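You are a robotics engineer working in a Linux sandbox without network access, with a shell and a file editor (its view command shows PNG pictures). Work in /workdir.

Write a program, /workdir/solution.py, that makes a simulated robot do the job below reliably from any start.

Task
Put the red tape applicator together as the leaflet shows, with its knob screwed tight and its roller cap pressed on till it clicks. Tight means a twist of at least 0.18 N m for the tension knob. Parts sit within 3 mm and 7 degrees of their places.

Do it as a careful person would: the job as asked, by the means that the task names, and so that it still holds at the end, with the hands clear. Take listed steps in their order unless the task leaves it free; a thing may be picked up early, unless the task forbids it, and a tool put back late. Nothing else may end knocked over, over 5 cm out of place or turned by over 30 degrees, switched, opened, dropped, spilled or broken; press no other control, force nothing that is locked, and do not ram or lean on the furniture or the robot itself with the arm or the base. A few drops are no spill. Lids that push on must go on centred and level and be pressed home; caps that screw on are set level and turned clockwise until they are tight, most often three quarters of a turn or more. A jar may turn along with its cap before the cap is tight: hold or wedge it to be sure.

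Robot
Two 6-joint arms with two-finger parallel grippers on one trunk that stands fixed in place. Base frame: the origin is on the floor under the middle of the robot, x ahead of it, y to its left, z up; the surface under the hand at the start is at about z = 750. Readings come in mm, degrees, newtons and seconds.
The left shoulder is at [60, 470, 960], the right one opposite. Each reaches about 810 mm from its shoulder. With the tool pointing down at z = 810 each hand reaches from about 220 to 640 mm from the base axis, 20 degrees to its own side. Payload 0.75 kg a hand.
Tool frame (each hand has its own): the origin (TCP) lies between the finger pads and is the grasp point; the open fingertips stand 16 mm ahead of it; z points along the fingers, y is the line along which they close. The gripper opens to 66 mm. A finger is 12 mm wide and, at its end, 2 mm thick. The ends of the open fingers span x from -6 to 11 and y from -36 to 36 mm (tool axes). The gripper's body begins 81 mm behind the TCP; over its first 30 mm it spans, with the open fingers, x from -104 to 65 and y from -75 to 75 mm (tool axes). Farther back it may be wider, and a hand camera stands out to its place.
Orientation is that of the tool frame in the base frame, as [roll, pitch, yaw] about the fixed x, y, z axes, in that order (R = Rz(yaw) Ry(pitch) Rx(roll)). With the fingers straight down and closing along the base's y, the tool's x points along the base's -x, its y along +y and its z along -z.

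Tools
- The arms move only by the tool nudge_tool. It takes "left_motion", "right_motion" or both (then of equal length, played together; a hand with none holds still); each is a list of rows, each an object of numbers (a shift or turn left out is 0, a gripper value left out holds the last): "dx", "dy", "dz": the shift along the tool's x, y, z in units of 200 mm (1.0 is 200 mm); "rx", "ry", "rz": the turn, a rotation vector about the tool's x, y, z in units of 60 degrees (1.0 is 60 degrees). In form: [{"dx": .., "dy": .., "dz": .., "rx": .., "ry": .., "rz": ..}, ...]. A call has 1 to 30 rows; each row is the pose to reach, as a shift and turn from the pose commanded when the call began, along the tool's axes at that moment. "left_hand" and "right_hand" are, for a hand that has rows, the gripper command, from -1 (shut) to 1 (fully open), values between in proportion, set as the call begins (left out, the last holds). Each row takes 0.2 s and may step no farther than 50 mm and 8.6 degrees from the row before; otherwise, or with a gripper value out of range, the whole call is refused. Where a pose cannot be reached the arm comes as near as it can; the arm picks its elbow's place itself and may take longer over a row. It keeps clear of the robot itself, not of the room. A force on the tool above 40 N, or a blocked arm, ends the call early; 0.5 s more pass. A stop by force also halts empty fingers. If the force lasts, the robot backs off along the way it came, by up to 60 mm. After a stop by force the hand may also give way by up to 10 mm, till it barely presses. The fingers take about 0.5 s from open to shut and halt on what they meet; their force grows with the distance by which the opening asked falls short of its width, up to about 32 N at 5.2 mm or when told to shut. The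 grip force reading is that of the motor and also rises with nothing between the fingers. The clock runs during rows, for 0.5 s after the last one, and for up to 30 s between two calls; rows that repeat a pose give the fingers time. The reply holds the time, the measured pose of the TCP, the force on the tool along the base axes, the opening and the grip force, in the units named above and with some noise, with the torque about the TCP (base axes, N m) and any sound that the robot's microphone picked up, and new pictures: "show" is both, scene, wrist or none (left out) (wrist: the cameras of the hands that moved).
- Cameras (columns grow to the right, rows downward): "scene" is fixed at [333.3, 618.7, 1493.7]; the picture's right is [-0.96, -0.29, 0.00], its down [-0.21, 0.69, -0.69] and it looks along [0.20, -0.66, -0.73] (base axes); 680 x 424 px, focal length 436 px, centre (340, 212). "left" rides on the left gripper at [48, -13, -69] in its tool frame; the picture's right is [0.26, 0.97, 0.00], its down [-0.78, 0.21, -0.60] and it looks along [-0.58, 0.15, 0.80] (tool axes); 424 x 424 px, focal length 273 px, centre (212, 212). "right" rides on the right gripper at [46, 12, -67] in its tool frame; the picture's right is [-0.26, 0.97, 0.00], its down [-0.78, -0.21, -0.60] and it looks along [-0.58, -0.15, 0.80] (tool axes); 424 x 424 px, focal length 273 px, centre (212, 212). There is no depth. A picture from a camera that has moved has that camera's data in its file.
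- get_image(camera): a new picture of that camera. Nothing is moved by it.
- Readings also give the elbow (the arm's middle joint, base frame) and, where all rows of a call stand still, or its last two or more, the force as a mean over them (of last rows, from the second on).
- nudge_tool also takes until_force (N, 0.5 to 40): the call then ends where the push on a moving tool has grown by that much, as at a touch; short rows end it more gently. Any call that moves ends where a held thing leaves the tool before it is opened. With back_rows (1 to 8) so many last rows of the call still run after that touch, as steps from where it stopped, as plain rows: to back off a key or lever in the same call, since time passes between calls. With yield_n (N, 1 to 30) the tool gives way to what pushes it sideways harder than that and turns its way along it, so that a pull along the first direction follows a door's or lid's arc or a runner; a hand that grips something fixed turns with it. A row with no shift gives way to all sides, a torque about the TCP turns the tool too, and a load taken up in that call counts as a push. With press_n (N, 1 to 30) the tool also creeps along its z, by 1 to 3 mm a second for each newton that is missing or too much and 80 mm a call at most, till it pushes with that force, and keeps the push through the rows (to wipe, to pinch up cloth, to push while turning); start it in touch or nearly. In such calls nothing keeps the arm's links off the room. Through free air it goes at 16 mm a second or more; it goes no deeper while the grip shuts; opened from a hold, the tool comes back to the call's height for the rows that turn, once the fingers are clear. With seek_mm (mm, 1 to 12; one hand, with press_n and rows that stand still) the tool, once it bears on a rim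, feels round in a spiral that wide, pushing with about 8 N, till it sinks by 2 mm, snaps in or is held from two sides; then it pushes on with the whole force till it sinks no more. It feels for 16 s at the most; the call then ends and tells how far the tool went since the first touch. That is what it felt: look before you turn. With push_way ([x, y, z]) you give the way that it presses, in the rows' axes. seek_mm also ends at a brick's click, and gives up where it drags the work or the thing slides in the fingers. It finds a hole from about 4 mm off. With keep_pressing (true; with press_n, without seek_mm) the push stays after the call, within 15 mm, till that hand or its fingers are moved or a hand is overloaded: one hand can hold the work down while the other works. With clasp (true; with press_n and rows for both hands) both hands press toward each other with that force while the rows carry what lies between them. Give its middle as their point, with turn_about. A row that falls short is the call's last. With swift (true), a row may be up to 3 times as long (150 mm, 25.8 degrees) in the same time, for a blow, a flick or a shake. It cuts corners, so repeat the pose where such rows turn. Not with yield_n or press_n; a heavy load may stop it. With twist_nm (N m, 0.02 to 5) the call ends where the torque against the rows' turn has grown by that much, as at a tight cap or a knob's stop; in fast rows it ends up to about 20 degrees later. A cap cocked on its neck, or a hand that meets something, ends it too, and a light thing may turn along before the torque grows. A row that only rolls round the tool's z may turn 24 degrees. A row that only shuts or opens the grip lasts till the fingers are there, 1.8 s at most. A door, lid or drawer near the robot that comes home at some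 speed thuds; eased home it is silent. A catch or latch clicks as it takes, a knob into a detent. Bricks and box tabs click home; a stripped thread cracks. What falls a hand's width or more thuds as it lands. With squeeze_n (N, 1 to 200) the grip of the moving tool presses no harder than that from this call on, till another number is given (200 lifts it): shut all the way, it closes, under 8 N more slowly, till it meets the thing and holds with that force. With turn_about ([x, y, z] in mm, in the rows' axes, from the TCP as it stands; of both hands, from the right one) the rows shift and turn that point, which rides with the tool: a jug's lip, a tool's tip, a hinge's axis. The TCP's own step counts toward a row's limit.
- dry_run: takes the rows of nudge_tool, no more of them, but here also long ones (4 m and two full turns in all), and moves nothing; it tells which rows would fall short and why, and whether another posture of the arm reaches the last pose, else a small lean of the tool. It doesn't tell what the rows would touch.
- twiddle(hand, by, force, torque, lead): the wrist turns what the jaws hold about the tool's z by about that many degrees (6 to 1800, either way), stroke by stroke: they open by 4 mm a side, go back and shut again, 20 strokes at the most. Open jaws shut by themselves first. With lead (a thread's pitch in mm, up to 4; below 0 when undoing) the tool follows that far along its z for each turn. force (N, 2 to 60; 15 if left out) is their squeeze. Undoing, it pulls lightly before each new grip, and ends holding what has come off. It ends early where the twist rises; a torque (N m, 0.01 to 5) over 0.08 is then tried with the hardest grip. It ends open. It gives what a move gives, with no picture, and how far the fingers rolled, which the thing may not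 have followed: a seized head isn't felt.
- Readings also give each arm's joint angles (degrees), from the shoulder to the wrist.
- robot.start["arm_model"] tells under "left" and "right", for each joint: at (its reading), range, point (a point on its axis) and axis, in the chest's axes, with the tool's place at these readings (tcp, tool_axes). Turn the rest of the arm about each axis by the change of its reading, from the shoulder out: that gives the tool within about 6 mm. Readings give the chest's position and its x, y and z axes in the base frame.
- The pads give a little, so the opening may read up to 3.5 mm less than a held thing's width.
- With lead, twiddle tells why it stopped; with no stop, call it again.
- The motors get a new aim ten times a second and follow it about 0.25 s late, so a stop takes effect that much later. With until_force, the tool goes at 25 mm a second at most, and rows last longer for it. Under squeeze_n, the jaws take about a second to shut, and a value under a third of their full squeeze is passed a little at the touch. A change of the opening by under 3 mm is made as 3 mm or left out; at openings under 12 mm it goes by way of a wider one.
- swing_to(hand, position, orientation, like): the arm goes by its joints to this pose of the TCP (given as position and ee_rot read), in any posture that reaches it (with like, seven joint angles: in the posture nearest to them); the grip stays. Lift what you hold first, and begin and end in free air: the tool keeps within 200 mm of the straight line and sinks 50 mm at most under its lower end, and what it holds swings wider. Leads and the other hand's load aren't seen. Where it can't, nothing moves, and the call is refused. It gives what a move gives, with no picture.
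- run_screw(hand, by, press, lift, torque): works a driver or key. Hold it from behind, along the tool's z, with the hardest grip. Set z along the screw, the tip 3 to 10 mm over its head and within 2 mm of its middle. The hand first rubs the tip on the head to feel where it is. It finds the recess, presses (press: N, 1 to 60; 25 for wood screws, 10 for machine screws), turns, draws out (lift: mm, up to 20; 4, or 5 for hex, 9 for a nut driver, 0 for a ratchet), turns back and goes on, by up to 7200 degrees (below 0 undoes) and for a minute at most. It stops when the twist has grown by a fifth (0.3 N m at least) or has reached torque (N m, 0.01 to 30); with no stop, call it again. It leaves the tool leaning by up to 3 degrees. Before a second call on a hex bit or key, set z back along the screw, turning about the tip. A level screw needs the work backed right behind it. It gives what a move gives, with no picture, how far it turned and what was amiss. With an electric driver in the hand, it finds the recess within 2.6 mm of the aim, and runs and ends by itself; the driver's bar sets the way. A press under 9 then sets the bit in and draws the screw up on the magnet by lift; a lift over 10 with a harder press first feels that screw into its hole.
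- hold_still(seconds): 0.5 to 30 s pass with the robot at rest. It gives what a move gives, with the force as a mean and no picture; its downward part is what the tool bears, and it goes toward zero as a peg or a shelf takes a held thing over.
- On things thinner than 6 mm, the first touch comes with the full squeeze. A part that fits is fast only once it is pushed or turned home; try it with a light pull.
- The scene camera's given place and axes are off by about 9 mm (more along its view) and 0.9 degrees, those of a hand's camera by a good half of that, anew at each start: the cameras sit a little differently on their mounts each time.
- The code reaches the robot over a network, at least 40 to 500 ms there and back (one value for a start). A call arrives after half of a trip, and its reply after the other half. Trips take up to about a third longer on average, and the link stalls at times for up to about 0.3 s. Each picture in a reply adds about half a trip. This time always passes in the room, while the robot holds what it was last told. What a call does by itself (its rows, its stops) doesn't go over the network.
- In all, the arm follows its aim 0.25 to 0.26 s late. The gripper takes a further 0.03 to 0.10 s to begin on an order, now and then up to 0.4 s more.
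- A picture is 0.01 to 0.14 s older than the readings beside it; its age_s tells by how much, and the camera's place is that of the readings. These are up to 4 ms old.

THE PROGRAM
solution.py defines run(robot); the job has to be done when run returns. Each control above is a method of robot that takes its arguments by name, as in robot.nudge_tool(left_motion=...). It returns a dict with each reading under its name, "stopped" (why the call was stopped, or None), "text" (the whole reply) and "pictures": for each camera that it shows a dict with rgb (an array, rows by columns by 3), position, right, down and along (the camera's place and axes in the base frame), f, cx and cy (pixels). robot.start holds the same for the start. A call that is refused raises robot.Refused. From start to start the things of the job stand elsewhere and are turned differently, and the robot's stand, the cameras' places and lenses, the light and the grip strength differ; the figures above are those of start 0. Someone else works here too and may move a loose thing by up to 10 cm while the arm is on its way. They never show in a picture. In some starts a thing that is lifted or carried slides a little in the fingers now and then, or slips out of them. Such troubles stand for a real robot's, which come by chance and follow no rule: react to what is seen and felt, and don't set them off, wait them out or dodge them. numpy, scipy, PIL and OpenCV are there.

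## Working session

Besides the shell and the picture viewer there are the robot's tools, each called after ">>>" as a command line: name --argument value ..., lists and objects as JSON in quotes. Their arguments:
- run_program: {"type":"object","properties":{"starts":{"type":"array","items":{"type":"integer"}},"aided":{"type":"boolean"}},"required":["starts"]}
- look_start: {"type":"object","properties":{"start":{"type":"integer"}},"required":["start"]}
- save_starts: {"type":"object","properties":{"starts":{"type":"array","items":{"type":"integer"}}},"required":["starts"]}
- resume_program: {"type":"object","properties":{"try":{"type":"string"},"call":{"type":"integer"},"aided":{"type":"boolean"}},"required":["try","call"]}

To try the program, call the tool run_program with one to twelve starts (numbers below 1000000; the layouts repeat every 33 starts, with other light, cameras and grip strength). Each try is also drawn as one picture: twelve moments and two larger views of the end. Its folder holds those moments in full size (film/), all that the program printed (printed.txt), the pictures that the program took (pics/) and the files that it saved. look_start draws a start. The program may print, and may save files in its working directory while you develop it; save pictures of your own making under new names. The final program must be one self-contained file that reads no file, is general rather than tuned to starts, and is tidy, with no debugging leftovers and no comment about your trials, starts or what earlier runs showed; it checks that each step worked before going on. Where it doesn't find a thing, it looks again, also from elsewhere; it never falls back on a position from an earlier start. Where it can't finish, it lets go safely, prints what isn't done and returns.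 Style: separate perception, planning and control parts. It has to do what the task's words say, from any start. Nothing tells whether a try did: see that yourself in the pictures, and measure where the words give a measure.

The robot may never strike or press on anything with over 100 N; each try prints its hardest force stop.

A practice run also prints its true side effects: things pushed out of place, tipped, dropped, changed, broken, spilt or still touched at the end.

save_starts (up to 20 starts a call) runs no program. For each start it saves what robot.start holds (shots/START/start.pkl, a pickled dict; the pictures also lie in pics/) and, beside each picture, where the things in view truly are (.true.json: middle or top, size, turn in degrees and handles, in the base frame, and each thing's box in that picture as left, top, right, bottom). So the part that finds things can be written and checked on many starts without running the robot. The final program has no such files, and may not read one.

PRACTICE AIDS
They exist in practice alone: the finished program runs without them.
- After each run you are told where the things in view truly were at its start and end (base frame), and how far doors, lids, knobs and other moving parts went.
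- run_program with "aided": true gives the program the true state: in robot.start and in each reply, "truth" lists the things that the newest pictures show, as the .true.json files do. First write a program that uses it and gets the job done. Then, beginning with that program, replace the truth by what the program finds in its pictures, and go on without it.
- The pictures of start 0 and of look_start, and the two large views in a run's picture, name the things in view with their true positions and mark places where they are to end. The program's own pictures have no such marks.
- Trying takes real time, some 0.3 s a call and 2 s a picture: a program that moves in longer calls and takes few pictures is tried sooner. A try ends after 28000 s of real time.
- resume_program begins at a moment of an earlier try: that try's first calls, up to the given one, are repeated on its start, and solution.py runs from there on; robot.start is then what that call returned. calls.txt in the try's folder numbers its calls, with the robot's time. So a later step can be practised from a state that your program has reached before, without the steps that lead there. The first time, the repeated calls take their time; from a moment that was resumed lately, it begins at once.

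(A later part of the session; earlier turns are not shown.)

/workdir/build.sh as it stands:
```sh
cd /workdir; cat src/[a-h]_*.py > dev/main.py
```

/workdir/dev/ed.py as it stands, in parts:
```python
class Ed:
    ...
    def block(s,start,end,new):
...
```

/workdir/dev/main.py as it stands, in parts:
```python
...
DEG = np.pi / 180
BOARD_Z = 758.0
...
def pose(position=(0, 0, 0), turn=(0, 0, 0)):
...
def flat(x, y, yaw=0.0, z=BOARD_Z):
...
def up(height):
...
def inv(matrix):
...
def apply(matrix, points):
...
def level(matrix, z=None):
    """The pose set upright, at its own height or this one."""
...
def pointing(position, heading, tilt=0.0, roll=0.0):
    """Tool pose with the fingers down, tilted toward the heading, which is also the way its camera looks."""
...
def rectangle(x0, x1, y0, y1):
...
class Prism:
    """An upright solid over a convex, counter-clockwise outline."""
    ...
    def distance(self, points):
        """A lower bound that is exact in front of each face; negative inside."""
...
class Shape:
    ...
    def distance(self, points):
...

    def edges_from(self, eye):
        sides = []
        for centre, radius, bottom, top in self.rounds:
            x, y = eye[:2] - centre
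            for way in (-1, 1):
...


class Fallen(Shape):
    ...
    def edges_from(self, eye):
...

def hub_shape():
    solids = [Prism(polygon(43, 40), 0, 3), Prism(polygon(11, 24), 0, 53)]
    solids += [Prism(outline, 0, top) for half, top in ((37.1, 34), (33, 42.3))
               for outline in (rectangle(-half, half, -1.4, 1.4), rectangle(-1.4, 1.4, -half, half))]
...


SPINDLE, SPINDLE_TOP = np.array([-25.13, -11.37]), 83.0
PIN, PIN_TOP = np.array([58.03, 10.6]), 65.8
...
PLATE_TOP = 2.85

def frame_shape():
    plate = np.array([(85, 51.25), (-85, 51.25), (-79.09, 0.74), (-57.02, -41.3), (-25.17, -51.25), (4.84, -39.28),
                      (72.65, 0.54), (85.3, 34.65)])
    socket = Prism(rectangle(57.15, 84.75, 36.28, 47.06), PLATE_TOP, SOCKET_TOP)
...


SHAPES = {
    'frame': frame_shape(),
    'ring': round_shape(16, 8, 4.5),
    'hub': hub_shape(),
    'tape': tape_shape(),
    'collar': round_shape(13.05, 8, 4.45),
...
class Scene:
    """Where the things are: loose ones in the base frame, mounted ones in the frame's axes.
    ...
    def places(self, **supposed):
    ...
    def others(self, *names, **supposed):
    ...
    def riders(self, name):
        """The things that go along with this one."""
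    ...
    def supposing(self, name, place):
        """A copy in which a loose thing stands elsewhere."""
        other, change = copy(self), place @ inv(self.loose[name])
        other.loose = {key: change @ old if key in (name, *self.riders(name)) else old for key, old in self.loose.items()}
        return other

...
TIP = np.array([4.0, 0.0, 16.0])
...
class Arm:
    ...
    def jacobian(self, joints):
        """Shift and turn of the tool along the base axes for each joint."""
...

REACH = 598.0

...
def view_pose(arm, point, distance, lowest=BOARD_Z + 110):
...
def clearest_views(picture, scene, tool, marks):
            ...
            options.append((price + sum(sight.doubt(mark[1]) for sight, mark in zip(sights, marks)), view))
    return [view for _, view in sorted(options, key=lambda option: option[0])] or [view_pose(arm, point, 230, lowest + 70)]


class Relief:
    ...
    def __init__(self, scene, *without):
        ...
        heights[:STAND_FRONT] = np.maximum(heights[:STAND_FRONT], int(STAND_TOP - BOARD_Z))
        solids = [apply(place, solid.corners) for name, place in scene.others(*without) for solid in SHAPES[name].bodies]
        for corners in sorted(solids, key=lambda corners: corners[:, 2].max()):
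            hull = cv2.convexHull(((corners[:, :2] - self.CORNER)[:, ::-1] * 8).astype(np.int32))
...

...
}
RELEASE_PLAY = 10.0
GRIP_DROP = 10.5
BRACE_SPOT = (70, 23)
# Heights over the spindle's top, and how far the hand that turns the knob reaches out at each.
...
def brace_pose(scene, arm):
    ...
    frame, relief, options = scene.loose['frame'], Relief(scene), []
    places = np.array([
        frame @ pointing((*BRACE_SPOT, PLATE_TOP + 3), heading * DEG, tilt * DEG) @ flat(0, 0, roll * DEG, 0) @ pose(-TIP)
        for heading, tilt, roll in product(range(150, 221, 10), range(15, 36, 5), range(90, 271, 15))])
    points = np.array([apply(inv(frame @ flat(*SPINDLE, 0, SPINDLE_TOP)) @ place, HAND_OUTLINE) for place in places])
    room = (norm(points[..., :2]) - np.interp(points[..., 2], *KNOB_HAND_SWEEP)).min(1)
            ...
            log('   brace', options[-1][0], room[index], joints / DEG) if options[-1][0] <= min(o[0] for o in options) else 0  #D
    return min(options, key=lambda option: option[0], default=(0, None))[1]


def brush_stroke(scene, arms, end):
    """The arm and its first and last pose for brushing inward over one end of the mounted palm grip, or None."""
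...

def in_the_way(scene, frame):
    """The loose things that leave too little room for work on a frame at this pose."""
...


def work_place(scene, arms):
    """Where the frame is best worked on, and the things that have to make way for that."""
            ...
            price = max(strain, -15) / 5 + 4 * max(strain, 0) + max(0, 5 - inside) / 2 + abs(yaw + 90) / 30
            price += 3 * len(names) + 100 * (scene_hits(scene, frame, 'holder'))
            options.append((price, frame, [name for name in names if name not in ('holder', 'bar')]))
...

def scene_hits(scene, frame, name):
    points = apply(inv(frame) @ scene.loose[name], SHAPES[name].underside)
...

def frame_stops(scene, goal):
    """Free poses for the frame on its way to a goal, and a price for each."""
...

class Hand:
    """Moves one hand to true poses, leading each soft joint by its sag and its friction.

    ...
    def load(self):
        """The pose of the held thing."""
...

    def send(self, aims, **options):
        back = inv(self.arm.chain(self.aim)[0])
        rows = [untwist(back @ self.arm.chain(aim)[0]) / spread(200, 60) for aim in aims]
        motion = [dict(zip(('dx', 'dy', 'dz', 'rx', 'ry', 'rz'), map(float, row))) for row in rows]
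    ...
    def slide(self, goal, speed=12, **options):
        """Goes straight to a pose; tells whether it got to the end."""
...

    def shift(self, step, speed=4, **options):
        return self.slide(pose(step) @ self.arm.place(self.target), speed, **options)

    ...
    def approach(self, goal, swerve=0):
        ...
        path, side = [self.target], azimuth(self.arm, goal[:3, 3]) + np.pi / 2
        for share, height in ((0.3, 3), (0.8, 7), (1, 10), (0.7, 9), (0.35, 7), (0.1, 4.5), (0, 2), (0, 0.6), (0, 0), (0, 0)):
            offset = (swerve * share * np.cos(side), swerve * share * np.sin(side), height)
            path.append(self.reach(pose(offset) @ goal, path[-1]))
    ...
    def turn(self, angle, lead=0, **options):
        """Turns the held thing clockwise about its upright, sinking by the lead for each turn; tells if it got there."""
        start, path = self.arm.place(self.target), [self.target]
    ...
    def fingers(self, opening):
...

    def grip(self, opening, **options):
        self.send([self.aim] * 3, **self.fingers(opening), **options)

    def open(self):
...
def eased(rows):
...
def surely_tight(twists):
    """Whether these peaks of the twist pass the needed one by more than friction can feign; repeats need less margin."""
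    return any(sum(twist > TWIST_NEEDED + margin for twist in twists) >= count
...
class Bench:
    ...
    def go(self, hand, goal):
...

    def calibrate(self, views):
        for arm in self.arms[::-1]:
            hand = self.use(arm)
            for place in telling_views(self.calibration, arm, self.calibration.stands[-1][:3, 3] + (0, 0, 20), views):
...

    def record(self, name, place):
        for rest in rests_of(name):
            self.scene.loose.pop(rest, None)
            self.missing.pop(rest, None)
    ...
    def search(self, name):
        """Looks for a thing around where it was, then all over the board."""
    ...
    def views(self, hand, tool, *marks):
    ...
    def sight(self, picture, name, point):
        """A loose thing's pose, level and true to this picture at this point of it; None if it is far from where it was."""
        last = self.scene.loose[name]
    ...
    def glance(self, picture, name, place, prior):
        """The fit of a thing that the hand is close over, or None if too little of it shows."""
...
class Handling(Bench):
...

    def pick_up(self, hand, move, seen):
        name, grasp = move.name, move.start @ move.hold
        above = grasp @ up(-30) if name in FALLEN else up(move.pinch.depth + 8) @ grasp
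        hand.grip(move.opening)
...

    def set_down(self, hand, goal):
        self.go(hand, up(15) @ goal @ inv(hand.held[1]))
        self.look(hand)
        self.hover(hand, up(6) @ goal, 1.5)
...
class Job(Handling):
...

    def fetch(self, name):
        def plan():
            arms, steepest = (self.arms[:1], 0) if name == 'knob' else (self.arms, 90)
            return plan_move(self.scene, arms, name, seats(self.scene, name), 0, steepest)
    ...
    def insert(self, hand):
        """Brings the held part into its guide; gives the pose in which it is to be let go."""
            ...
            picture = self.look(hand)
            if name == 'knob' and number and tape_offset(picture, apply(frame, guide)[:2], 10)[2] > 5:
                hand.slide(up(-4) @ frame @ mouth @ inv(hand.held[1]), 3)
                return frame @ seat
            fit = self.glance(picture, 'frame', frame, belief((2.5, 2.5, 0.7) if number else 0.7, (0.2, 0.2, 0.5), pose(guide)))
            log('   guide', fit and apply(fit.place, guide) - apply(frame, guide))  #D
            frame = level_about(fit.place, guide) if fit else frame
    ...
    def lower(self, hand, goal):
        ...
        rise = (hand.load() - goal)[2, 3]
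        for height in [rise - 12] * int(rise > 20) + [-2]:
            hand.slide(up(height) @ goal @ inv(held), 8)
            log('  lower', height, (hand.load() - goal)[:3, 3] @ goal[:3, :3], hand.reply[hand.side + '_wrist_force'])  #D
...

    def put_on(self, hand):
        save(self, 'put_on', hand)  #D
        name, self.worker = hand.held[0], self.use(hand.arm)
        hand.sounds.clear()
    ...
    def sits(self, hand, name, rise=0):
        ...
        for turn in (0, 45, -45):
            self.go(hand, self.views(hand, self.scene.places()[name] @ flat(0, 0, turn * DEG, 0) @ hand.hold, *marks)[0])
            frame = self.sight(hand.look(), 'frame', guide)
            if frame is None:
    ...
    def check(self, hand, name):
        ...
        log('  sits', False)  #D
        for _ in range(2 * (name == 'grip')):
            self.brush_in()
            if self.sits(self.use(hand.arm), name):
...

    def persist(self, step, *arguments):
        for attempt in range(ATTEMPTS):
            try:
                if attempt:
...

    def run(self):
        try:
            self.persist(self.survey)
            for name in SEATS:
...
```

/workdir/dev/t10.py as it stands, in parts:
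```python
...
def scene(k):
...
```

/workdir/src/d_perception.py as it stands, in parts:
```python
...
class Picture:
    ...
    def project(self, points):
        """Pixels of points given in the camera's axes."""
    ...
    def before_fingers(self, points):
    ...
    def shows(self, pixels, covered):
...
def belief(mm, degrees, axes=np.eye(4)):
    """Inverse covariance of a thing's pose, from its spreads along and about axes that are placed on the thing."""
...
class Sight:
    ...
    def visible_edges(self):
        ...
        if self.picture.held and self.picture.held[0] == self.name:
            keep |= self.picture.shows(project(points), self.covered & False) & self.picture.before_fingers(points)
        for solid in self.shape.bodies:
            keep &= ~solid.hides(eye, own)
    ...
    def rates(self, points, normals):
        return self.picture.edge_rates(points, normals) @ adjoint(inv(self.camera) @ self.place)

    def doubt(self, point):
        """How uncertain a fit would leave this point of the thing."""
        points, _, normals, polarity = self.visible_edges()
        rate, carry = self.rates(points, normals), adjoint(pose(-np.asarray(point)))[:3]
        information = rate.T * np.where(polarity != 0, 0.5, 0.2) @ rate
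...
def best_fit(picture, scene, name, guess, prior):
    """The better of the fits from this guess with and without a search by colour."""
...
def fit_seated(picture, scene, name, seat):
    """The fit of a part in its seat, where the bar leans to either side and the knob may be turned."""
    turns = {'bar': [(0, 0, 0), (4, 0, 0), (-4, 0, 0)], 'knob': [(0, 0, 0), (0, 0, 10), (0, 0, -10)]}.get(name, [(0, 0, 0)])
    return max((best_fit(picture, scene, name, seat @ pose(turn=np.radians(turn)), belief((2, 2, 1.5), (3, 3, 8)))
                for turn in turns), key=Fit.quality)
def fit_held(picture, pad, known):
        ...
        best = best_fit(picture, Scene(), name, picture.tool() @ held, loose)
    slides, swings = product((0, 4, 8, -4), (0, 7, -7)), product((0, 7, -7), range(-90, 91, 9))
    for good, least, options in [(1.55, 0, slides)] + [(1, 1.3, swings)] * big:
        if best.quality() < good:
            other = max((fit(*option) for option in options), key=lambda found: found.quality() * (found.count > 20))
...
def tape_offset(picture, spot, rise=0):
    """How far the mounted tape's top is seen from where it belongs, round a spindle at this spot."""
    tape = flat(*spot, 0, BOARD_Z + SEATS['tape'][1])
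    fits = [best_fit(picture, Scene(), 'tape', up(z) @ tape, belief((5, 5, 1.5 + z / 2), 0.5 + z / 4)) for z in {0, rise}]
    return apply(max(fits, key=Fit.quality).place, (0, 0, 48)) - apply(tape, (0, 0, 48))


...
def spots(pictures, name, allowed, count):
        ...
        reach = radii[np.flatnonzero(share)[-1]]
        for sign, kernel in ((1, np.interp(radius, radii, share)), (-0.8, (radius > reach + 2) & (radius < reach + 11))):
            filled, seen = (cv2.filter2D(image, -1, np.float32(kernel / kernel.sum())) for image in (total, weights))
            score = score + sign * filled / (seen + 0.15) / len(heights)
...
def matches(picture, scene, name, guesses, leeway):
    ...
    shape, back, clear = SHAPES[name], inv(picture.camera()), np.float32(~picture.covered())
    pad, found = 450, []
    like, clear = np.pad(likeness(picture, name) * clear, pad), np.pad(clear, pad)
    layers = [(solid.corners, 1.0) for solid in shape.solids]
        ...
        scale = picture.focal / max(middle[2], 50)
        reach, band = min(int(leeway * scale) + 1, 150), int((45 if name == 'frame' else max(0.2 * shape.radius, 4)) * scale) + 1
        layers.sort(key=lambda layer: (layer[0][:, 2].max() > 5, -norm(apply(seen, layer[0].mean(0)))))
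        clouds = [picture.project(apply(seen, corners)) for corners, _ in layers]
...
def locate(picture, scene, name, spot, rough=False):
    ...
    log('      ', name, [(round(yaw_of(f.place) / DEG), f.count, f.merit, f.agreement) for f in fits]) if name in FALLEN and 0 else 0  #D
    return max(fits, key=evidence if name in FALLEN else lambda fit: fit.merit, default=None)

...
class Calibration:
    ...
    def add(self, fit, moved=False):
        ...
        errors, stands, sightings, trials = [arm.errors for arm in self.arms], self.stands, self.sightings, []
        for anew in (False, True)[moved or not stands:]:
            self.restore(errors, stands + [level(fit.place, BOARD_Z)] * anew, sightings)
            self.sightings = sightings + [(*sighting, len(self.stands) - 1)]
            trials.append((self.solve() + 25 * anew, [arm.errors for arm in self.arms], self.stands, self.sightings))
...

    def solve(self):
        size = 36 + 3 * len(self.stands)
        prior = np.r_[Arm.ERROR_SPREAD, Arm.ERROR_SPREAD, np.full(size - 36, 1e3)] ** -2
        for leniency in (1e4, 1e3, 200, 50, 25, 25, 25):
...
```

```bash
cd /workdir; cat dev/exp.py; cat src/c_arm.py | sed -n 1,135p
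```

```text
def experiment(job,main,limit):
    from main import DEG
    main.TIGHTENING_TORQUE=limit; main.ATTEMPTS=1
    h=job.hands['left']; h.pinch=main.PINCHES['knob'][0]; h.hold=h.pinch.hold(0)
    old=main.Job.tighten
    def tighten(s,hand,drag):
        ok=old(s,hand,drag); main.log('drag',drag)
        for way in (-1,1):
            for k in range(8):
                hand.follow([hand.target-way*main.np.r_[0,0,0,0,0,1.5*DEG]]*1)
                main.log('hyst',way,hand.aim[5]/DEG,hand.joints[5]/DEG,hand.torque)
        return ok
    main.Job.tighten=tighten
    job.persist(job.mount,'knob')
def probe(job,main):
    import re, itertools
    from main import np,DEG,pointing,untwist,inv,spread,apply,HAND_OUTLINE,flat
    h=job.hands['right']; back=inv(h.arm.chain(h.aim)[0])
    row=lambda P: dict(zip(('dx','dy','dz','rx','ry','rz'),map(float,untwist(back@P)/spread(200,60))))
    for (tilt,head,roll),y,z in itertools.product(((0,0,0),(35,0,0),(35,0,90),(35,30,0),(0,90,0)),(0,-100,-200,-300),(780,880)):
        P=[pointing((x,y,z),head*DEG,tilt*DEG)@flat(0,0,roll*DEG,0) for x in (400,100)]
        try: t=h.robot.dry_run(right_motion=[row(p) for p in P])['text']
        except Exception as e: t=str(e)
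        m=re.findall(r'row (\d): ([^;]*); short by ([\d.]+) mm and ([\d.]+)',t)
        if m and m[-1][0]=='2':
            Q=main.pose((float(m[-1][2]),0,0))@P[1]; pts=apply(Q,HAND_OUTLINE); k=np.hypot(*pts[:,:2].T).argmin()
            main.log(tilt,head,roll,y,z,m[-1][1][-22:],m[-1][3],'x',Q[0,3],'minx',pts[:,0].min(),'r',np.hypot(*pts[k,:2]),pts[k])
        else: main.log(tilt,head,roll,y,z,t[:150].replace('\n',' '))
def land(job,main):
    from main import np,DEG,pointing,pose,up,eased,apply,azimuth,TIP
    rng=np.random.default_rng(0)
    for side,spot,tilt in (('left',(405,50),28),('left',(300,-20),0),('right',(400,-30),0)):
        h=job.use(job.hands[side].arm); a=azimuth(h.arm,spot); P=pointing((*spot,900),a,tilt*DEG); job.go(h,P)
        tang=np.array([-np.sin(a),np.cos(a),0]); rad=np.array([np.cos(a),np.sin(a),0]); B=np.array([rad,tang,(0,0,1)])
        for name,way in (('V1',[(0,3),(0,7),(0,10),(0,9),(0,7),(0,4.5),(0,2),(0,.6),(0,0)]),
                         ('V2',[(2,3),(5,7),(6,10),(4,9),(2,7),(.7,4.5),(0,2),(0,.6),(0,0)]),
                         ('V3',[(3,6),(7,14),(8,20),(6,18),(3,13),(1,7),(0,2),(0,0)])):
            E=[];Dr=[]
            for k in range(7):
                G=pose(rng.uniform(-1.5,1.5,3)*(1,1,0))@P; q=h.target; path=[]
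                for t,z in way: q=h.reach(pose(tang*t+(0,0,z))@G,q); path.append(q)
                h.follow(path+path[-1:]); e=B@(h.place-G)[:3,3]
                h.slide(up(-5)@G,3); E.append(e); Dr.append(B@(h.place-up(-5)@G)[:3,3]-e)
            main.log(side,spot,name,'mean',np.mean(E[1:],0),'sd',np.std(E[1:],0),'drift',np.mean(Dr[1:],0),'sd',np.std(Dr[1:],0))
def drop(job,main,tilt,height,roll=0,yaw=0):
    """lets the held part fall over on a free spot, then goes on with that part only"""
    from main import np,DEG,pose,up,inv,apply,SHAPES,Relief,side_spots,flat,azimuth,pointing,BOARD_Z,Trouble
    h=next(h for h in job.hands.values() if h.held); name,held=h.held
    spots,pr=side_spots(job.scene,'tape' if h.side=='left' else 'grip',job.scene.loose['frame'],h.place[:2,3])
    for s,yaw in main.product(spots[::24],(yaw,30,-30,60,-60,90,-90)):
        tool=pointing((0,0,0),azimuth(h.arm,s[:3,3])+yaw*DEG,tilt*DEG,roll*DEG); c=apply(tool@held,SHAPES[name].corners)
        tool[:3,3]=s[:3,3]-(*c.mean(0)[:2],c[:,2].min()-height)
        j=h.arm.solve(tool)
        if j is not None and h.arm.solve(up(80)@tool) is not None and 300<h.arm.stretch(tool)<570 and abs(j[4])>15*DEG and abs(j[3])<70*DEG: break
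    job.go(h,tool); main.log('DROP',name,tool[:3,3])
    try: h.grip(h.opening+30)
    except Trouble: pass
    vars(job).setdefault("knob_twists",[])
    for g in job.hands.values(): job.withdraw(g)
    job.persist(job.mount,name)
def one(job,main):
    """goes on with the next part only"""
    vars(job).setdefault('knob_twists',[])
    for h in job.hands.values(): job.withdraw(h)
    job.persist(job.mount,next(n for n in main.SEATS if n not in job.done))
def dropsee(job,main,tilt,height,roll=0,yaw=0):
    """drops and only looks"""
    from main import np,DEG,view_pose,BOARD_Z
    old=main.Job.persist; main.Job.persist=lambda *a:None
    drop(job,main,tilt,height,roll,yaw)
    p=next(iter(job.missing.values()))[:3,3]*(1,1,0)+(0,0,BOARD_Z); h=job.hands['right']
    for d,sh in ((300,0),(200,0),(150,0),(200,50),(200,-50)):
        job.go(h,view_pose(h.arm,p+(sh,0,0),d,BOARD_Z+50)); h.look(); main.log('look',main.truth('bar'))


# ---------------------------------------------------------------- model of the robot

MOUNTS = {'left': pose((47.9, -12.6, -69.7), np.array([-31.18, -24.0, 72.42]) * DEG),
          'right': pose((47.9, 12.6, -69.5), np.array([-25.69, -33.39, 100.8]) * DEG)}
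FULL_OPENING = 66.0
STAND_FRONT, STAND_TOP = 150, 880
TIP = np.array([4.0, 0.0, 16.0])


def finger_front(depth):
    return 8.86 + 0.204 * depth


def finger_corners(opening, depth):
    """Corners of the cross-section of the finger on the tool's +y side, this far behind its end."""
    inner, outer = opening / 2 + 0.1 * depth, opening / 2 + 2.12 + 0.429 * depth
    return np.array([(x, y, TIP[2] - depth) for x in (finger_front(depth), -0.89 - 0.361 * depth)
                     for y in (inner - 0.045, outer)])


def finger_points(opening):
    corners = np.array([finger_corners(opening, depth) for depth in (0, 3, 6, 10, 14, 19, 25, 32, 40, 50, 60, 70)])
    points = np.concatenate([corners, (corners[:, :2] + corners[:, 2:]) / 2], 1).reshape(-1, 3)
    return np.r_[points, points * (1, -1, 1)]


BODY_POINTS = np.r_[np.mgrid[-104:65:13j, -75:75:11j, -81:-81:1j].reshape(3, -1).T,
                    np.mgrid[-104:90:5j, -75:75:4j, -160:-120:2j].reshape(3, -1).T,
                    np.mgrid[36:64:3j, -36:36:6j, -57:-57:1j].reshape(3, -1).T]
# A closer outline: the fingers' rail, the boxes before and behind it, and the wrist.
HAND_OUTLINE = np.vstack([np.mgrid[x0:x1:5j, -y:y:9j, z0:z1:3j].reshape(3, -1).T for x0, x1, y, z0, z1 in (
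    (-28, 28, 75, -111, -81), (-104, -28, 25, -132, -81), (28, 65, 30, -100, -57), (-36, 36, 36, -220, -111))])


def hand_points(opening, held):
    """Points on the outside of the hand and of what it holds."""
    load = [apply(held[1], SHAPES[held[0]].underside)] if held else []
    return np.vstack([finger_points(opening)[::3], BODY_POINTS, *load])


class Arm:
    """Kinematics of one arm: as its motors read, and as it truly stands once calibrated."""
    JOINTS = [0, 1, 3, 4, 5, 6]
    HAND_LENGTH = 200.0
    # Expected errors of the joints' zeros, the shoulder's place and the tool's place.
    ERROR_SPREAD = np.r_[np.array([1, 0.7, 0.7, 2.5, 1.5, 2.5]) * DEG, spread(3, 0.4), spread(0.8, 0.3)]

    def __init__(self, start, side):
        model, chest = start['arm_model'][side], np.array(start['chest position'])
        self.side = side
        self.rest = np.radians(model['at'])[self.JOINTS]
        self.limits = np.radians(model['range'])[self.JOINTS]
        self.points = np.array(model['point'])[self.JOINTS] + chest
        self.axes = np.array(model['axis'])[self.JOINTS]
        self.axes /= norm(self.axes)[:, None]
        self.tool = pose(model['tcp'] + chest, Rotation.from_matrix(np.transpose(model['tool_axes'])).as_rotvec())
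        self.shoulder = self.points[1]
        self.errors = np.zeros(18)
        self.mount, self.board_tone = MOUNTS[side], None

    def chain(self, joints):
        """The tool's pose as read, and each joint's twist in the base frame."""
        place, axes, points = np.eye(4), [], []
        for axis, point, angle in zip(self.axes, self.points, joints - self.rest):
            axes.append(place[:3, :3] @ axis)
            points.append(apply(place, point))
            step = pose(turn=axis * angle)
            step[:3, 3] = point - step[:3, :3] @ point
            place = place @ step
        return place @ self.tool, np.c_[np.cross(points, axes), axes].T

    def jacobian(self, joints):
        """Shift and turn of the tool along the base axes for each joint."""
        place, twists = self.chain(joints)
        return adjoint(pose(-place[:3, 3])) @ twists

    def unchain(self, goal, joints):
        """Joints near the given ones that read as this pose, or None."""
        weight = spread(1, 200 / DEG)
        for _ in range(30):
            place, twists = self.chain(joints)
            miss = untwist(goal @ inv(place))
            miss[:3] = goal[:3, 3] - place[:3, 3]
            if norm(miss * weight) < 0.01:
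                return joints
            rate = weight[:, None] * (adjoint(pose(-place[:3, 3])) @ twists)
            step = np.linalg.solve(rate.T @ rate + 4 * np.eye(6), rate.T @ (miss * weight))
            joints = joints + step / max(1, np.abs(step).max() / 0.4)
        return None

    def read(self, reply):
        """The joints, taken from the tool's pose, which is read more finely than they are."""
        joints = np.radians(reply[self.side + '_joint angles'])[self.JOINTS]
        turn = Rotation.from_euler('xyz', reply[self.side + '_ee_rot'], degrees=True).as_rotvec()
        finer = self.unchain(pose(reply[self.side + '_position'], turn), joints)
        return joints if finer is None else finer

    def base_error(self):
        return pose(self.shoulder) @ twist(self.errors[6:12]) @ pose(-self.shoulder)

    def place(self, joints):
        return self.base_error() @ self.chain(joints + self.errors[:6])[0] @ twist(self.errors[12:])

    def error_twists(self, joints):
        """How each of the calibrated errors moves the hand."""
        place, twists = self.chain(joints + self.errors[:6])
        return np.c_[twists, adjoint(pose(self.shoulder)), adjoint(place)]

    def stretch(self, goal):
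        """Distance from the shoulder to the wrist."""
        return norm(goal[..., :3, 3] - self.HAND_LENGTH * goal[..., :3, 2] - self.shoulder)

    def solve(self, goal, near=None, spare=8):
        """Joints that truly bring the tool to the goal, with so many degrees to spare, or None."""
        seed = near
        if near is None:
            x, y, _ = goal[:3, 3] - self.HAND_LENGTH * goal[:3, 2] - self.shoulder
            seed = np.array([-np.arctan2(y, x) * np.sign(-self.axes[0, 2]), 25 * DEG, 85 * DEG, 0, 70 * DEG, 0])
            seed[5] = untwist(inv(self.chain(seed)[0]) @ goal)[5] * np.sign(self.axes[5] @ self.tool[:3, 2])
        joints = self.unchain(inv(self.base_error()) @ goal @ inv(twist(self.errors[12:])), seed + self.errors[:6])
        if joints is None:
            return None
        joints = joints - self.errors[:6]
        if near is None:
            joints[5] = wrap(joints[5])
        margin = np.minimum((8, 2, 8, 8, 8, 8), spare) * DEG
        inside = (joints > self.limits[:, 0] + margin) & (joints < self.limits[:, 1] - margin)
        return joints if inside.all() else None
```

```bash
cd /workdir; cat src/a_geometry.py; grep -v '#D$' dev/main.py | awk 'length>120' | wc -l; python3 -m pyflakes --version; python3 -m flake8 --version; python3 -m pylint --version; python3 -m vulture --version
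```

```text
"""Puts the hand tape applicator together as its leaflet shows.

Lengths are in mm, angles in radians unless a name says otherwise, poses are 4 x 4 matrices in the base frame.
The parts of this file: geometry, models of the things and the robot, perception, planning, control, the job.
"""
from collections import namedtuple
from contextlib import suppress
from copy import copy
from itertools import product

import cv2
import numpy as np
from scipy.spatial.transform import Rotation

DEG = np.pi / 180
BOARD_Z = 758.0
BOARD_SIZE = (330.0, 800.0)
SIDES = {'left': 1, 'right': -1}


class Trouble(Exception):
    """A step did not work out."""


# ---------------------------------------------------------------- geometry

def rot(vector):
    return cv2.Rodrigues(np.array(vector, float))[0]


def pose(position=(0, 0, 0), turn=(0, 0, 0)):
    out = np.eye(4)
    out[:3, :3], out[:3, 3] = rot(turn), position
    return out


def flat(x, y, yaw=0.0, z=BOARD_Z):
    return pose((x, y, z), (0, 0, yaw))


def up(height):
    return pose((0, 0, height))


def twist(six):
    return pose(six[:3], six[3:])


def untwist(matrix):
    return np.r_[matrix[:3, 3], Rotation.from_matrix(matrix[:3, :3]).as_rotvec()]


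def inv(matrix):
    out = np.eye(4)
    out[:3, :3] = matrix[:3, :3].T
    out[:3, 3] = -out[:3, :3] @ matrix[:3, 3]
    return out


def apply(matrix, points):
    return np.asarray(points, float) @ matrix[:3, :3].T + matrix[:3, 3]


def adjoint(matrix):
    """Carries twists out of the frame that the matrix places."""
    turn = matrix[:3, :3]
    return np.block([[turn, np.cross(matrix[:3, 3], turn.T).T], [np.zeros((3, 3)), turn]])


def yaw_of(matrix):
    return np.arctan2(matrix[1, 0], matrix[0, 0])


def lean_of(matrix):
    return np.arccos(min(1.0, abs(matrix[2, 2])))


def level(matrix, z=None):
    """The pose set upright, at its own height or this one."""
    return flat(*matrix[:2, 3], yaw_of(matrix), matrix[2, 3] if z is None else z)


def level_about(matrix, point):
    """The pose set upright by a turn about this point of it."""
    return pose(apply(matrix, point) - apply(level(matrix), point)) @ level(matrix)


def wrap(angle, period=2 * np.pi):
    return (angle + period / 2) % period - period / 2


def norm(vectors):
    return np.linalg.norm(vectors, axis=-1)


def spread(mm, degrees):
    """Standard deviations of a pose; each argument is one number or one per axis."""
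    return np.r_[np.broadcast_to(mm, 3), np.broadcast_to(degrees, 3) * DEG]


def pointing(position, heading, tilt=0.0, roll=0.0):
    """Tool pose with the fingers down, tilted toward the heading, which is also the way its camera looks."""
    return pose(position, (0, 0, heading)) @ pose(turn=(roll, 0, 0)) @ pose(turn=(0, np.pi - tilt, 0))


def between(start, end, share):
    step = untwist(inv(start) @ end)
    return start @ twist(step * share)


def polygon(radius, sides=10, centre=(0, 0)):
    angles = np.arange(sides) * 2 * np.pi / sides
    return radius * np.c_[np.cos(angles), np.sin(angles)] + centre


def rectangle(x0, x1, y0, y1):
    return np.array([(x0, y0), (x1, y0), (x1, y1), (x0, y1)], float)


def at_height(outline, z):
    return np.c_[outline, np.full(len(outline), float(z))]


def loop(points):
    return [(points[i - 1], points[i]) for i in range(len(points))]


class Prism:
    """An upright solid over a convex, counter-clockwise outline."""

    def __init__(self, outline, bottom, top):
        self.outline, self.bottom, self.top = outline, bottom, top
        self.corners = np.r_[at_height(outline, bottom), at_height(outline, top)]
        along = np.roll(outline, -1, 0) - outline
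        outward = np.c_[along[:, 1], -along[:, 0]] / norm(along)[:, None]
        self.normals = np.r_[at_height(outward, 0), [(0, 0, 1), (0, 0, -1)]]
        self.offsets = np.r_[(outward * outline).sum(1), top, -bottom]

    def edges(self):
        low, high = np.split(self.corners, 2)
        return loop(low) + loop(high) + list(zip(low, high))

    def moved(self, matrix):
        other = copy(self)
        other.corners, other.normals = apply(matrix, self.corners), self.normals @ matrix[:3, :3].T
        other.offsets = self.offsets + other.normals @ matrix[:3, 3]
        return other

    def hides(self, eye, points, shrink=0.15):
        room = self.offsets - shrink - self.normals @ eye
        rate = (points - eye) @ self.normals.T
        rate[np.abs(rate) < 1e-9] = 1e-9
        when = room / rate
        return np.where(rate < 0, when, 0).max(1) < np.where(rate > 0, when, 1).min(1).clip(max=1)

    def distance(self, points):
        """A lower bound that is exact in front of each face; negative inside."""
        return (points @ self.normals.T - self.offsets).max(-1)
14
python3.13: No module named pyflakes
python3.13: No module named flake8
python3.13: No module named pylint
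python3.13: No module named vulture
```

```bash
cd /workdir; cat > dev/lint.py <<'EOF'
import ast,re,collections
src=''.join(l for l in open('/workdir/dev/main.py') if not l.rstrip().endswith('#D'))
tree=ast.parse(src)
for i,l in enumerate(src.splitlines(),1):
    if len(l)>120: print('long',i,len(l),l.strip()[:60])
    if re.search(r'\b(log|keep|truth|save)\(',l) and 'np.log' not in l: print('dev?',i,l)
loads=collections.Counter()
for n in ast.walk(tree):
    if isinstance(n,ast.Name) and isinstance(n.ctx,ast.Load): loads[n.id]+=1
    if isinstance(n,ast.Attribute) and isinstance(n.ctx,ast.Load): loads[n.attr]+=1
for n in ast.walk(tree):
    if isinstance(n,(ast.FunctionDef,ast.ClassDef)) and not loads[n.name] and not n.name.startswith('__'): print('unused def',n.name)
    if isinstance(n,ast.Attribute) and isinstance(n.ctx,ast.Store) and not loads[n.attr]: print('unused attr',n.attr,n.lineno)
    if isinstance(n,ast.FunctionDef):
        used={m.id for m in ast.walk(n) if isinstance(m,ast.Name) and isinstance(m.ctx,ast.Load)}
        for a in n.args.args:
            if a.arg not in used and a.arg!='self': print('unused arg',n.name,a.arg)
        for m in ast.walk(n):
            if isinstance(m,ast.Name) and isinstance(m.ctx,ast.Store) and m.id not in used and m.id!='_': print('unused local',n.name,m.id)
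for n in tree.body:
    if isinstance(n,ast.Assign):
        for m in ast.walk(n):
            if isinstance(m,ast.Name) and isinstance(m.ctx,ast.Store) and not loads[m.id]: print('unused const',m.id)
# defaults never overridden
calls=collections.defaultdict(list)
for n in ast.walk(tree):
    if isinstance(n,ast.Call): calls[getattr(n.func,'id',getattr(n.func,'attr',None))].append(n)
for n in ast.walk(tree):
    if isinstance(n,ast.FunctionDef) and n.args.defaults and n.name in calls:
        names=[a.arg for a in n.args.args if a.arg!='self']
        for k in range(len(names)-len(n.args.defaults),len(names)):
            given=[len(c.args)>k or any(isinstance(a,ast.Starred) for a in c.args) or any(kw.arg in(names[k],None) for kw in c.keywords) for c in calls[n.name]]
            if not any(given): print('default never set',n.name,names[k])
print('no doc:',' '.join(n.name for n in ast.walk(tree) if isinstance(n,ast.FunctionDef) and not ast.get_docstring(n) and n.end_lineno-n.lineno>5 and not n.name.startswith('__')))
EOF
python3 dev/lint.py; grep -n "log = \|def log\|keep = \|#D" src/a_geometry.py dev/main.py | head -5
```

```text
long 380 122 other.loose = {key: change @ old if key in (name, *self.ride
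long 783 124 turns = {'bar': [(0, 0, 0), (4, 0, 0), (-4, 0, 0)], 'knob': 
long 819 122 fits = [best_fit(picture, Scene(), 'tape', up(z) @ tape, bel
long 883 121 for sign, kernel in ((1, np.interp(radius, radii, share)), (
long 905 129 reach, band = min(int(leeway * scale) + 1, 150), int((45 if 
long 1119 123 return [view for _, view in sorted(options, key=lambda optio
long 1133 121 solids = [apply(place, solid.corners) for name, place in sce
long 1293 122 frame @ pointing((*BRACE_SPOT, PLATE_TOP + 3), heading * DEG
long 1544 126 for share, height in ((0.3, 3), (0.8, 7), (1, 10), (0.7, 9),
long 1567 121 """Turns the held thing clockwise about its upright, sinking
long 1616 121 """Whether these peaks of the twist pass the needed one by m
long 1723 124 """A loose thing's pose, level and true to this picture at t
long 1968 128 fit = self.glance(picture, 'frame', frame, belief((2.5, 2.5,
long 2116 121 self.go(hand, self.views(hand, self.scene.places()[name] @ f
unused def jacobian
default never set __init__ others
default never set __init__ coarse
default never set __init__ by_colour
default never set __init__ heading
default never set __init__ by
default never set __init__ price
default never set __init__ tilts
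default never set shift speed
no doc: hub_shape frame_shape edges_from solve send calibrate record pick_up set_down fetch put_on persist run
dev/main.py:701:        keep = self.picture.shows(project(points), self.covered) & (points[:, 2] > 20)
dev/main.py:719:        keep = ~(ahead & behind) | (on_thing(3) & on_thing(-3)) if self.name == 'frame' else slice(None)
dev/main.py:954:    log('      ', name, [(round(yaw_of(f.place) / DEG), f.count, f.merit, f.agreement) for f in fits]) if name in FALLEN and 0 else 0  #D
dev/main.py:988:    log('   anyhow', [fit and (fit.name[-4:], fit.merit, fit.count, fit.support, fit.agreement) for fit in fits])  #D
dev/main.py:1304:            log('   brace', options[-1][0], room[index], joints / DEG) if options[-1][0] <= min(o[0] for o in options) else 0  #D
```

```bash
cd /workdir; cat dev/rec.py dev/ed.py; du -sh runs; df -h . | tail -1
```

```text
"""dev: wraps the robot and records all replies"""
import pickle, sys, numpy as np
NAMES={'applicator frame':'frame','brake ring':'ring','tape hub':'hub','parcel tape':'tape','pressure collar':'collar','tension knob':'knob','press roller':'roller','roller cap':'cap','tear bar':'bar','palm grip':'grip','slotted holder':'holder','applicator board':'board'}
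class Rec:
    def __init__(s,r):
        s._r=r; s.Refused=r.Refused; s.start=r.start; s.log=[('start',{},r.start)]; s.truth={}; s.up(r.start); s.tag=''
    def up(s,r):
        for t in r.get('truth') or []:
            if t['name'] in NAMES: s.truth[NAMES[t['name']]]=t
        r['known']=dict(s.truth)
    def __getattr__(s,n):
        f=getattr(s._r,n)
        def g(**k):
            r=f(**k); s.up(r); r['tag']=s.tag; s.log.append((n,k,r)); return r
        return g
    def save(s,f='log.pkl'): pickle.dump(s.log,open(f,'wb'))
class Ed:
    def __init__(s,name): s.p='/workdir/src/'+[f for f in __import__('os').listdir('/workdir/src') if f.startswith(name)][0]; s.s=open(s.p).read()
    def __enter__(s): return s
    def __exit__(s,t,*a):
        if t is None: open(s.p,'w').write(s.s)
    def __call__(s,a,b,n=1):
        assert s.s.count(a)==n,(s.s.count(a),a)
        s.s=s.s.replace(a,b)
    def block(s,start,end,new):
        assert s.s.count(start)==1,(s.s.count(start),start)
        i=s.s.index(start); j=s.s.index(end,i+1) if end else len(s.s)
        s.s=s.s[:i]+new+s.s[j:]
8.8G	runs
/dev/vda        252G   11G   71G  13% /
```

```bash
cd /workdir; cat > dev/replay.py <<'EOF'
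"""replays recorded runs against the stripped program; reports the first command that differs"""
import sys,pickle,numpy as np,types,time
src=''.join(l for l in open('/workdir/dev/main.py') if not l.rstrip().endswith('#D'))
M=types.ModuleType('sol'); sys.modules['sol']=M; exec(compile(src,'sol','exec'),M.__dict__)
class Stop(BaseException): pass
def vec(k): return np.array([v for key in sorted(k) for v in ([x for row in k[key] for x in row.values()] if 'motion' in key else [k[key]] if key!='show' else [9])],float)
class Fake:
    Refused=RuntimeError
    def __init__(s,L): s.L=L; s.i=0; s.start=L[0][2]; s.dead=False
    def nudge_tool(s,**k):
        if s.dead: raise Stop
        s.i+=1
        if s.i>=len(s.L): s.dead=True; print('  extra call'); raise Stop
        n,k0,r=s.L[s.i]; a,b=vec(k),vec(k0)
        if sorted(k)!=sorted(k0) or len(a)!=len(b) or abs(a-b).max()>2e-4:
            print('  differs at',s.i,sorted(k),sorted(k0),len(a),len(b),len(a)==len(b) and abs(a-b).max()); s.dead=True; raise Stop
        return r
for run in sys.argv[1:]:
    L=pickle.load(open(f'/workdir/runs/{run}/log.pkl','rb')); F=Fake(L); t=time.time()
    try: M.run(F)
    except Stop: pass
    print(run,F.i,'of',len(L)-1,'%.0f s'%(time.time()-t),flush=True)
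EOF
OMP_NUM_THREADS=1 python3 dev/replay.py 050_start90
```

```text
All parts are mounted.
050_start90 515 of 515 49 s
```

```bash
cd /workdir; cp -r src dev/src_050; cat > /tmp/e.py <<'EOF'
import sys; sys.path.insert(0,'/workdir/dev')
from ed import Ed
with Ed('b') as r:
    r("""        other, change = copy(self), place @ inv(self.loose[name])
        other.loose = {key: change @ old if key in (name, *self.riders(name)) else old for key, old in self.loose.items()}
""","""        other, change, moved = copy(self), place @ inv(self.loose[name]), (name, *self.riders(name))
        other.loose = {key: change @ old if key in moved else old for key, old in self.loose.items()}
""")
    r("def hub_shape():\n",'def hub_shape():\n    """A flange and a tube, with four fins between them."""\n')
    r("def frame_shape():\n",'def frame_shape():\n    """A plate with a notched wall, a socket and two rods."""\n')
    r("SPINDLE, SPINDLE_TOP = np","# The frame's features, in its own axes.\nSPINDLE, SPINDLE_TOP = np")
with Ed('c') as r:
    r.block("    def jacobian(","    def unchain","")
with Ed('d') as r:
    r("""            keep |= self.picture.shows(project(points), self.covered & False) & self.picture.before_fingers(points)
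""","""            in_picture = self.picture.shows(project(points), np.zeros_like(self.covered))
            keep |= in_picture & self.picture.before_fingers(points)
""")
    r("""    turns = {'bar': [(0, 0, 0), (4, 0, 0), (-4, 0, 0)], 'knob': [(0, 0, 0), (0, 0, 10), (0, 0, -10)]}.get(name, [(0, 0, 0)])
""","""    turns = [(0, 0, 0)] + {'bar': [(4, 0, 0), (-4, 0, 0)], 'knob': [(0, 0, 10), (0, 0, -10)]}.get(name, [])
""")
    r("""    slides, swings = product((0, 4, 8, -4), (0, 7, -7)), product((0, 7, -7), range(-90, 91, 9))
    for good, least, options in [(1.55, 0, slides)] + [(1, 1.3, swings)] * big:
""","""    searches = [(1.55, 0, product((0, 4, 8, -4), (0, 7, -7)))]
    if big:
        searches.append((1, 1.3, product((0, 7, -7), range(-90, 91, 9))))
    for good, least, options in searches:
""")
    r("""    fits = [best_fit(picture, Scene(), 'tape', up(z) @ tape, belief((5, 5, 1.5 + z / 2), 0.5 + z / 4)) for z in {0, rise}]
""","""    fits = [best_fit(picture, Scene(), 'tape', up(z) @ tape, belief((5, 5, 1.5 + z / 2), 0.5 + z / 4))
            for z in {0, rise}]
""")
    r("""        for sign, kernel in ((1, np.interp(radius, radii, share)), (-0.8, (radius > reach + 2) & (radius < reach + 11))):
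""","""        section, around = np.interp(radius, radii, share), (radius > reach + 2) & (radius < reach + 11)
        for sign, kernel in ((1, section), (-0.8, around)):
""")
    r("""        reach, band = min(int(leeway * scale) + 1, 150), int((45 if name == 'frame' else max(0.2 * shape.radius, 4)) * scale) + 1
""","""        reach, band = min(int(leeway * scale) + 1, 150), int(margin * scale) + 1
""")
    r("    pad, found = 450, []\n","    pad, margin, found = 450, 45 if name == 'frame' else max(0.2 * shape.radius, 4), []\n")
    r.block("    log('      ', name, [(round(yaw_of","    return max(fits, key=evidence","")
    r("        for anew in (False, True)[moved or not stands:]:\n            self.restore(errors, stands + [level(fit.place, BOARD_Z)] * anew, sightings)\n",
      "        for anew in [True] if moved or not stands else [False, True]:\n            self.restore(errors, stands + [level(fit.place, BOARD_Z)] if anew else stands, sightings)\n")
    r("    def solve(self):\n        size",'    def solve(self):\n        """Adjusts the arms\' errors and the frame\'s places to all sightings, robustly; gives the cost that is left."""\n        size')
    r("""    def edges_from(self, eye):
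        sides""","""    def edges_from(self, eye):
        sides""",0)
with Ed('b') as r:
    r("""    def edges_from(self, eye):
        sides""",'''    def edges_from(self, eye):
        """The fixed edges, and the outlines that the round walls have from this point."""
        sides''')
with Ed('e') as r:
    r("""    return [view for _, view in sorted(options, key=lambda option: option[0])] or [view_pose(arm, point, 230, lowest + 70)]
""","""    options.sort(key=lambda option: option[0])
    return [view for _, view in options] or [view_pose(arm, point, 230, lowest + 70)]
""")
    r("""        solids = [apply(place, solid.corners) for name, place in scene.others(*without) for solid in SHAPES[name].bodies]
""","""        solids = [apply(place, solid.corners)
                  for name, place in scene.others(*without) for solid in SHAPES[name].bodies]
""")
    r("""    places = np.array([
        frame @ pointing((*BRACE_SPOT, PLATE_TOP + 3), heading * DEG, tilt * DEG) @ flat(0, 0, roll * DEG, 0) @ pose(-TIP)
        for heading, tilt, roll in product(range(150, 221, 10), range(15, 36, 5), range(90, 271, 15))])
""","""    places = np.array([
        frame @ pointing(BRACE_SPOT, heading * DEG, tilt * DEG) @ flat(0, 0, roll * DEG, 0) @ pose(-TIP)
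        for heading, tilt, roll in product(range(150, 221, 10), range(15, 36, 5), range(90, 271, 15))])
""")
    r("BRACE_SPOT = (70, 23)","BRACE_SPOT = (70, 23, PLATE_TOP + 3)")
    r("""RELEASE_PLAY = 10.0
GRIP_DROP = 10.5
""","""# By how much the fingers open to let a thing go, and how far over its seat the palm grip is let go.
RELEASE_PLAY, GRIP_DROP = 10.0, 10.5
""")
    r.block("            log('   brace'","    return min(options, key=lambda option: option[0], default=(0, None))[1]\n\n\ndef brush","")
    r("REACH = 598.0","# The farthest that a wrist is sent from its shoulder.\nREACH = 598.0")
    r.block("def scene_hits(","def frame_stops","")
    r.block("def in_the_way(","def work_place",'''def intrudes(scene, name, frame, outline):
    """Whether a loose thing reaches into this outline round a frame at this pose."""
    points = apply(inv(frame) @ scene.loose[name], SHAPES[name].underside)
    return Prism(outline, -10, 200).distance(points).min() < 0


def in_the_way(scene, frame):
    """The loose things that leave too little room for work on a frame at this pose."""
    room = rectangle(-100, 105, -78, 70)
    return [name for name in scene.loose if name != 'frame' and intrudes(scene, name, frame, room)]


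''')
    r("100 * (scene_hits(scene, frame, 'holder'))","100 * intrudes(scene, 'holder', frame, rectangle(-95, 95, -65, 61))")
with Ed('f') as r:
    r("""        for share, height in ((0.3, 3), (0.8, 7), (1, 10), (0.7, 9), (0.35, 7), (0.1, 4.5), (0, 2), (0, 0.6), (0, 0), (0, 0)):
""","""        for share, height in LANDING:
""")
    r("class Hand:\n","# The arc on which a hand lands: each row's share of the swerve, and its height.\nLANDING = ((0.3, 3), (0.8, 7), (1, 10), (0.7, 9), (0.35, 7), (0.1, 4.5), (0, 2), (0, 0.6), (0, 0), (0, 0))\n\n\ndef eased(rows):\n    return np.sin(np.linspace(0, np.pi / 2, rows + 1)[1:]) ** 2\n\n\nclass Hand:\n")
    r("        return self.picture\n\n\ndef eased(rows):\n    return np.sin(np.linspace(0, np.pi / 2, rows + 1)[1:]) ** 2\n","        return self.picture\n")
    r("Turns the held thing clockwise about its upright, sinking by the lead for each turn; tells if it got there.","Turns the held thing clockwise about its upright, sinking by the lead a turn; tells if it got there.")
    r("""    def shift(self, step, speed=4, **options):
        return self.slide(pose(step) @ self.arm.place(self.target), speed, **options)""","""    def shift(self, step):
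        self.slide(pose(step) @ self.arm.place(self.target), 4)""")
    r("    def send(self, aims, **options):\n",'    def send(self, aims, **options):\n        """Commands these joints, one row each, and checks that a held thing is still there afterwards."""\n')
    r("""    def grip(self, opening, **options):
        self.send([self.aim] * 3, **self.fingers(opening), **options)""","""    def grip(self, opening):
        self.send([self.aim] * 3, **self.fingers(opening))""")
with Ed('g') as r:
    r("Whether these peaks of the twist pass the needed one by more than friction can feign; repeats need less margin.","Whether these peaks of the twist pass the needed one by more than friction can feign; repeats need less.")
    r("A loose thing's pose, level and true to this picture at this point of it; None if it is far from where it was.","A loose thing's pose, level and true to this picture at this point of it; None if it has moved far.")
    r("""            fit = self.glance(picture, 'frame', frame, belief((2.5, 2.5, 0.7) if number else 0.7, (0.2, 0.2, 0.5), pose(guide)))
""","""            prior = belief((2.5, 2.5, 0.7) if number else 0.7, (0.2, 0.2, 0.5), pose(guide))
            fit = self.glance(picture, 'frame', frame, prior)
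""")
    r("""            self.go(hand, self.views(hand, self.scene.places()[name] @ flat(0, 0, turn * DEG, 0) @ hand.hold, *marks)[0])
""","""            tool = self.scene.places()[name] @ flat(0, 0, turn * DEG, 0) @ hand.hold
            self.go(hand, self.views(hand, tool, *marks)[0])
""")
    r("        for height in [rise - 12] * int(rise > 20) + [-2]:\n","        for height in (rise - 12, -2) if rise > 20 else (-2,):\n")
    r("        for _ in range(2 * (name == 'grip')):\n","        for _ in range(2 if name == 'grip' else 0):\n")
    r("    def calibrate(self, views):\n",'    def calibrate(self, views):\n        """Refines both arms\' errors from so many further views of the frame each."""\n')
    r("    def record(self, name, place):\n",'    def record(self, name, place):\n        """Notes where a thing rests; the bar stands in the holder\'s middle."""\n')
    r("    def pick_up(self, hand, move, seen):\n",'    def pick_up(self, hand, move, seen):\n        """Grips a thing after a last glance, lifts it and sees how it hangs in the fingers."""\n')
    r("    def set_down(self, hand, goal):\n",'    def set_down(self, hand, goal):\n        """Lets the held thing go in this pose on the board; one that leans there has to be found again."""\n')
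    r("""    def fetch(self, name):
        def plan():""",'''    def fetch(self, name):
        """Takes a part up so that it can be put on; first moves it, the frame or a neighbour if need be."""
        def plan():''')
    r("    def put_on(self, hand):\n",'    def put_on(self, hand):\n        """Puts the held part on the frame; the knob and the cap stay in the fingers to be fastened."""\n')
    r("    def persist(self, step, *arguments):\n",'    def persist(self, step, *arguments):\n        """Does a step; after each setback it draws the hands back and tries again."""\n')
    r("    def run(self):\n",'    def run(self):\n        """Does the job, leaves the hands empty and clear, and prints what is not done."""\n')
    r("""            if name == 'knob' and number and tape_offset(""","""            # A tape that has come up with the hand shows that the knob has caught on its thread.
            if name == 'knob' and number and tape_offset(""")
EOF
python3 /tmp/e.py && sh build.sh && python3 dev/lint.py; export OMP_NUM_THREADS=1; (python3 dev/replay.py 050_start92 050_start94 049_start80 & python3 dev/replay.py 050_start95 050_start96 049_start87; wait)
```

```text
default never set __init__ others
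default never set __init__ coarse
default never set __init__ by_colour
default never set __init__ heading
default never set __init__ by
default never set __init__ price
default never set __init__ tilts
no doc: 
All parts are mounted.
050_start95 522 of 522 44 s
All parts are mounted.
050_start92 501 of 501 49 s
All parts are mounted.
050_start94 517 of 517 45 s
All parts are mounted.
050_start96 504 of 504 53 s
Setback: the tape is not between the fingers.
  differs at 281 ['left_hand', 'left_motion'] ['left_hand', 'left_motion'] 55 55 0.0012168764364417495
049_start80 281 of 535 37 s
Setback: the collar is not between the fingers.
  differs at 298 ['left_hand', 'left_motion'] ['left_hand', 'left_motion'] 13 13 0.019640173511695832
049_start87 298 of 543 38 s
```

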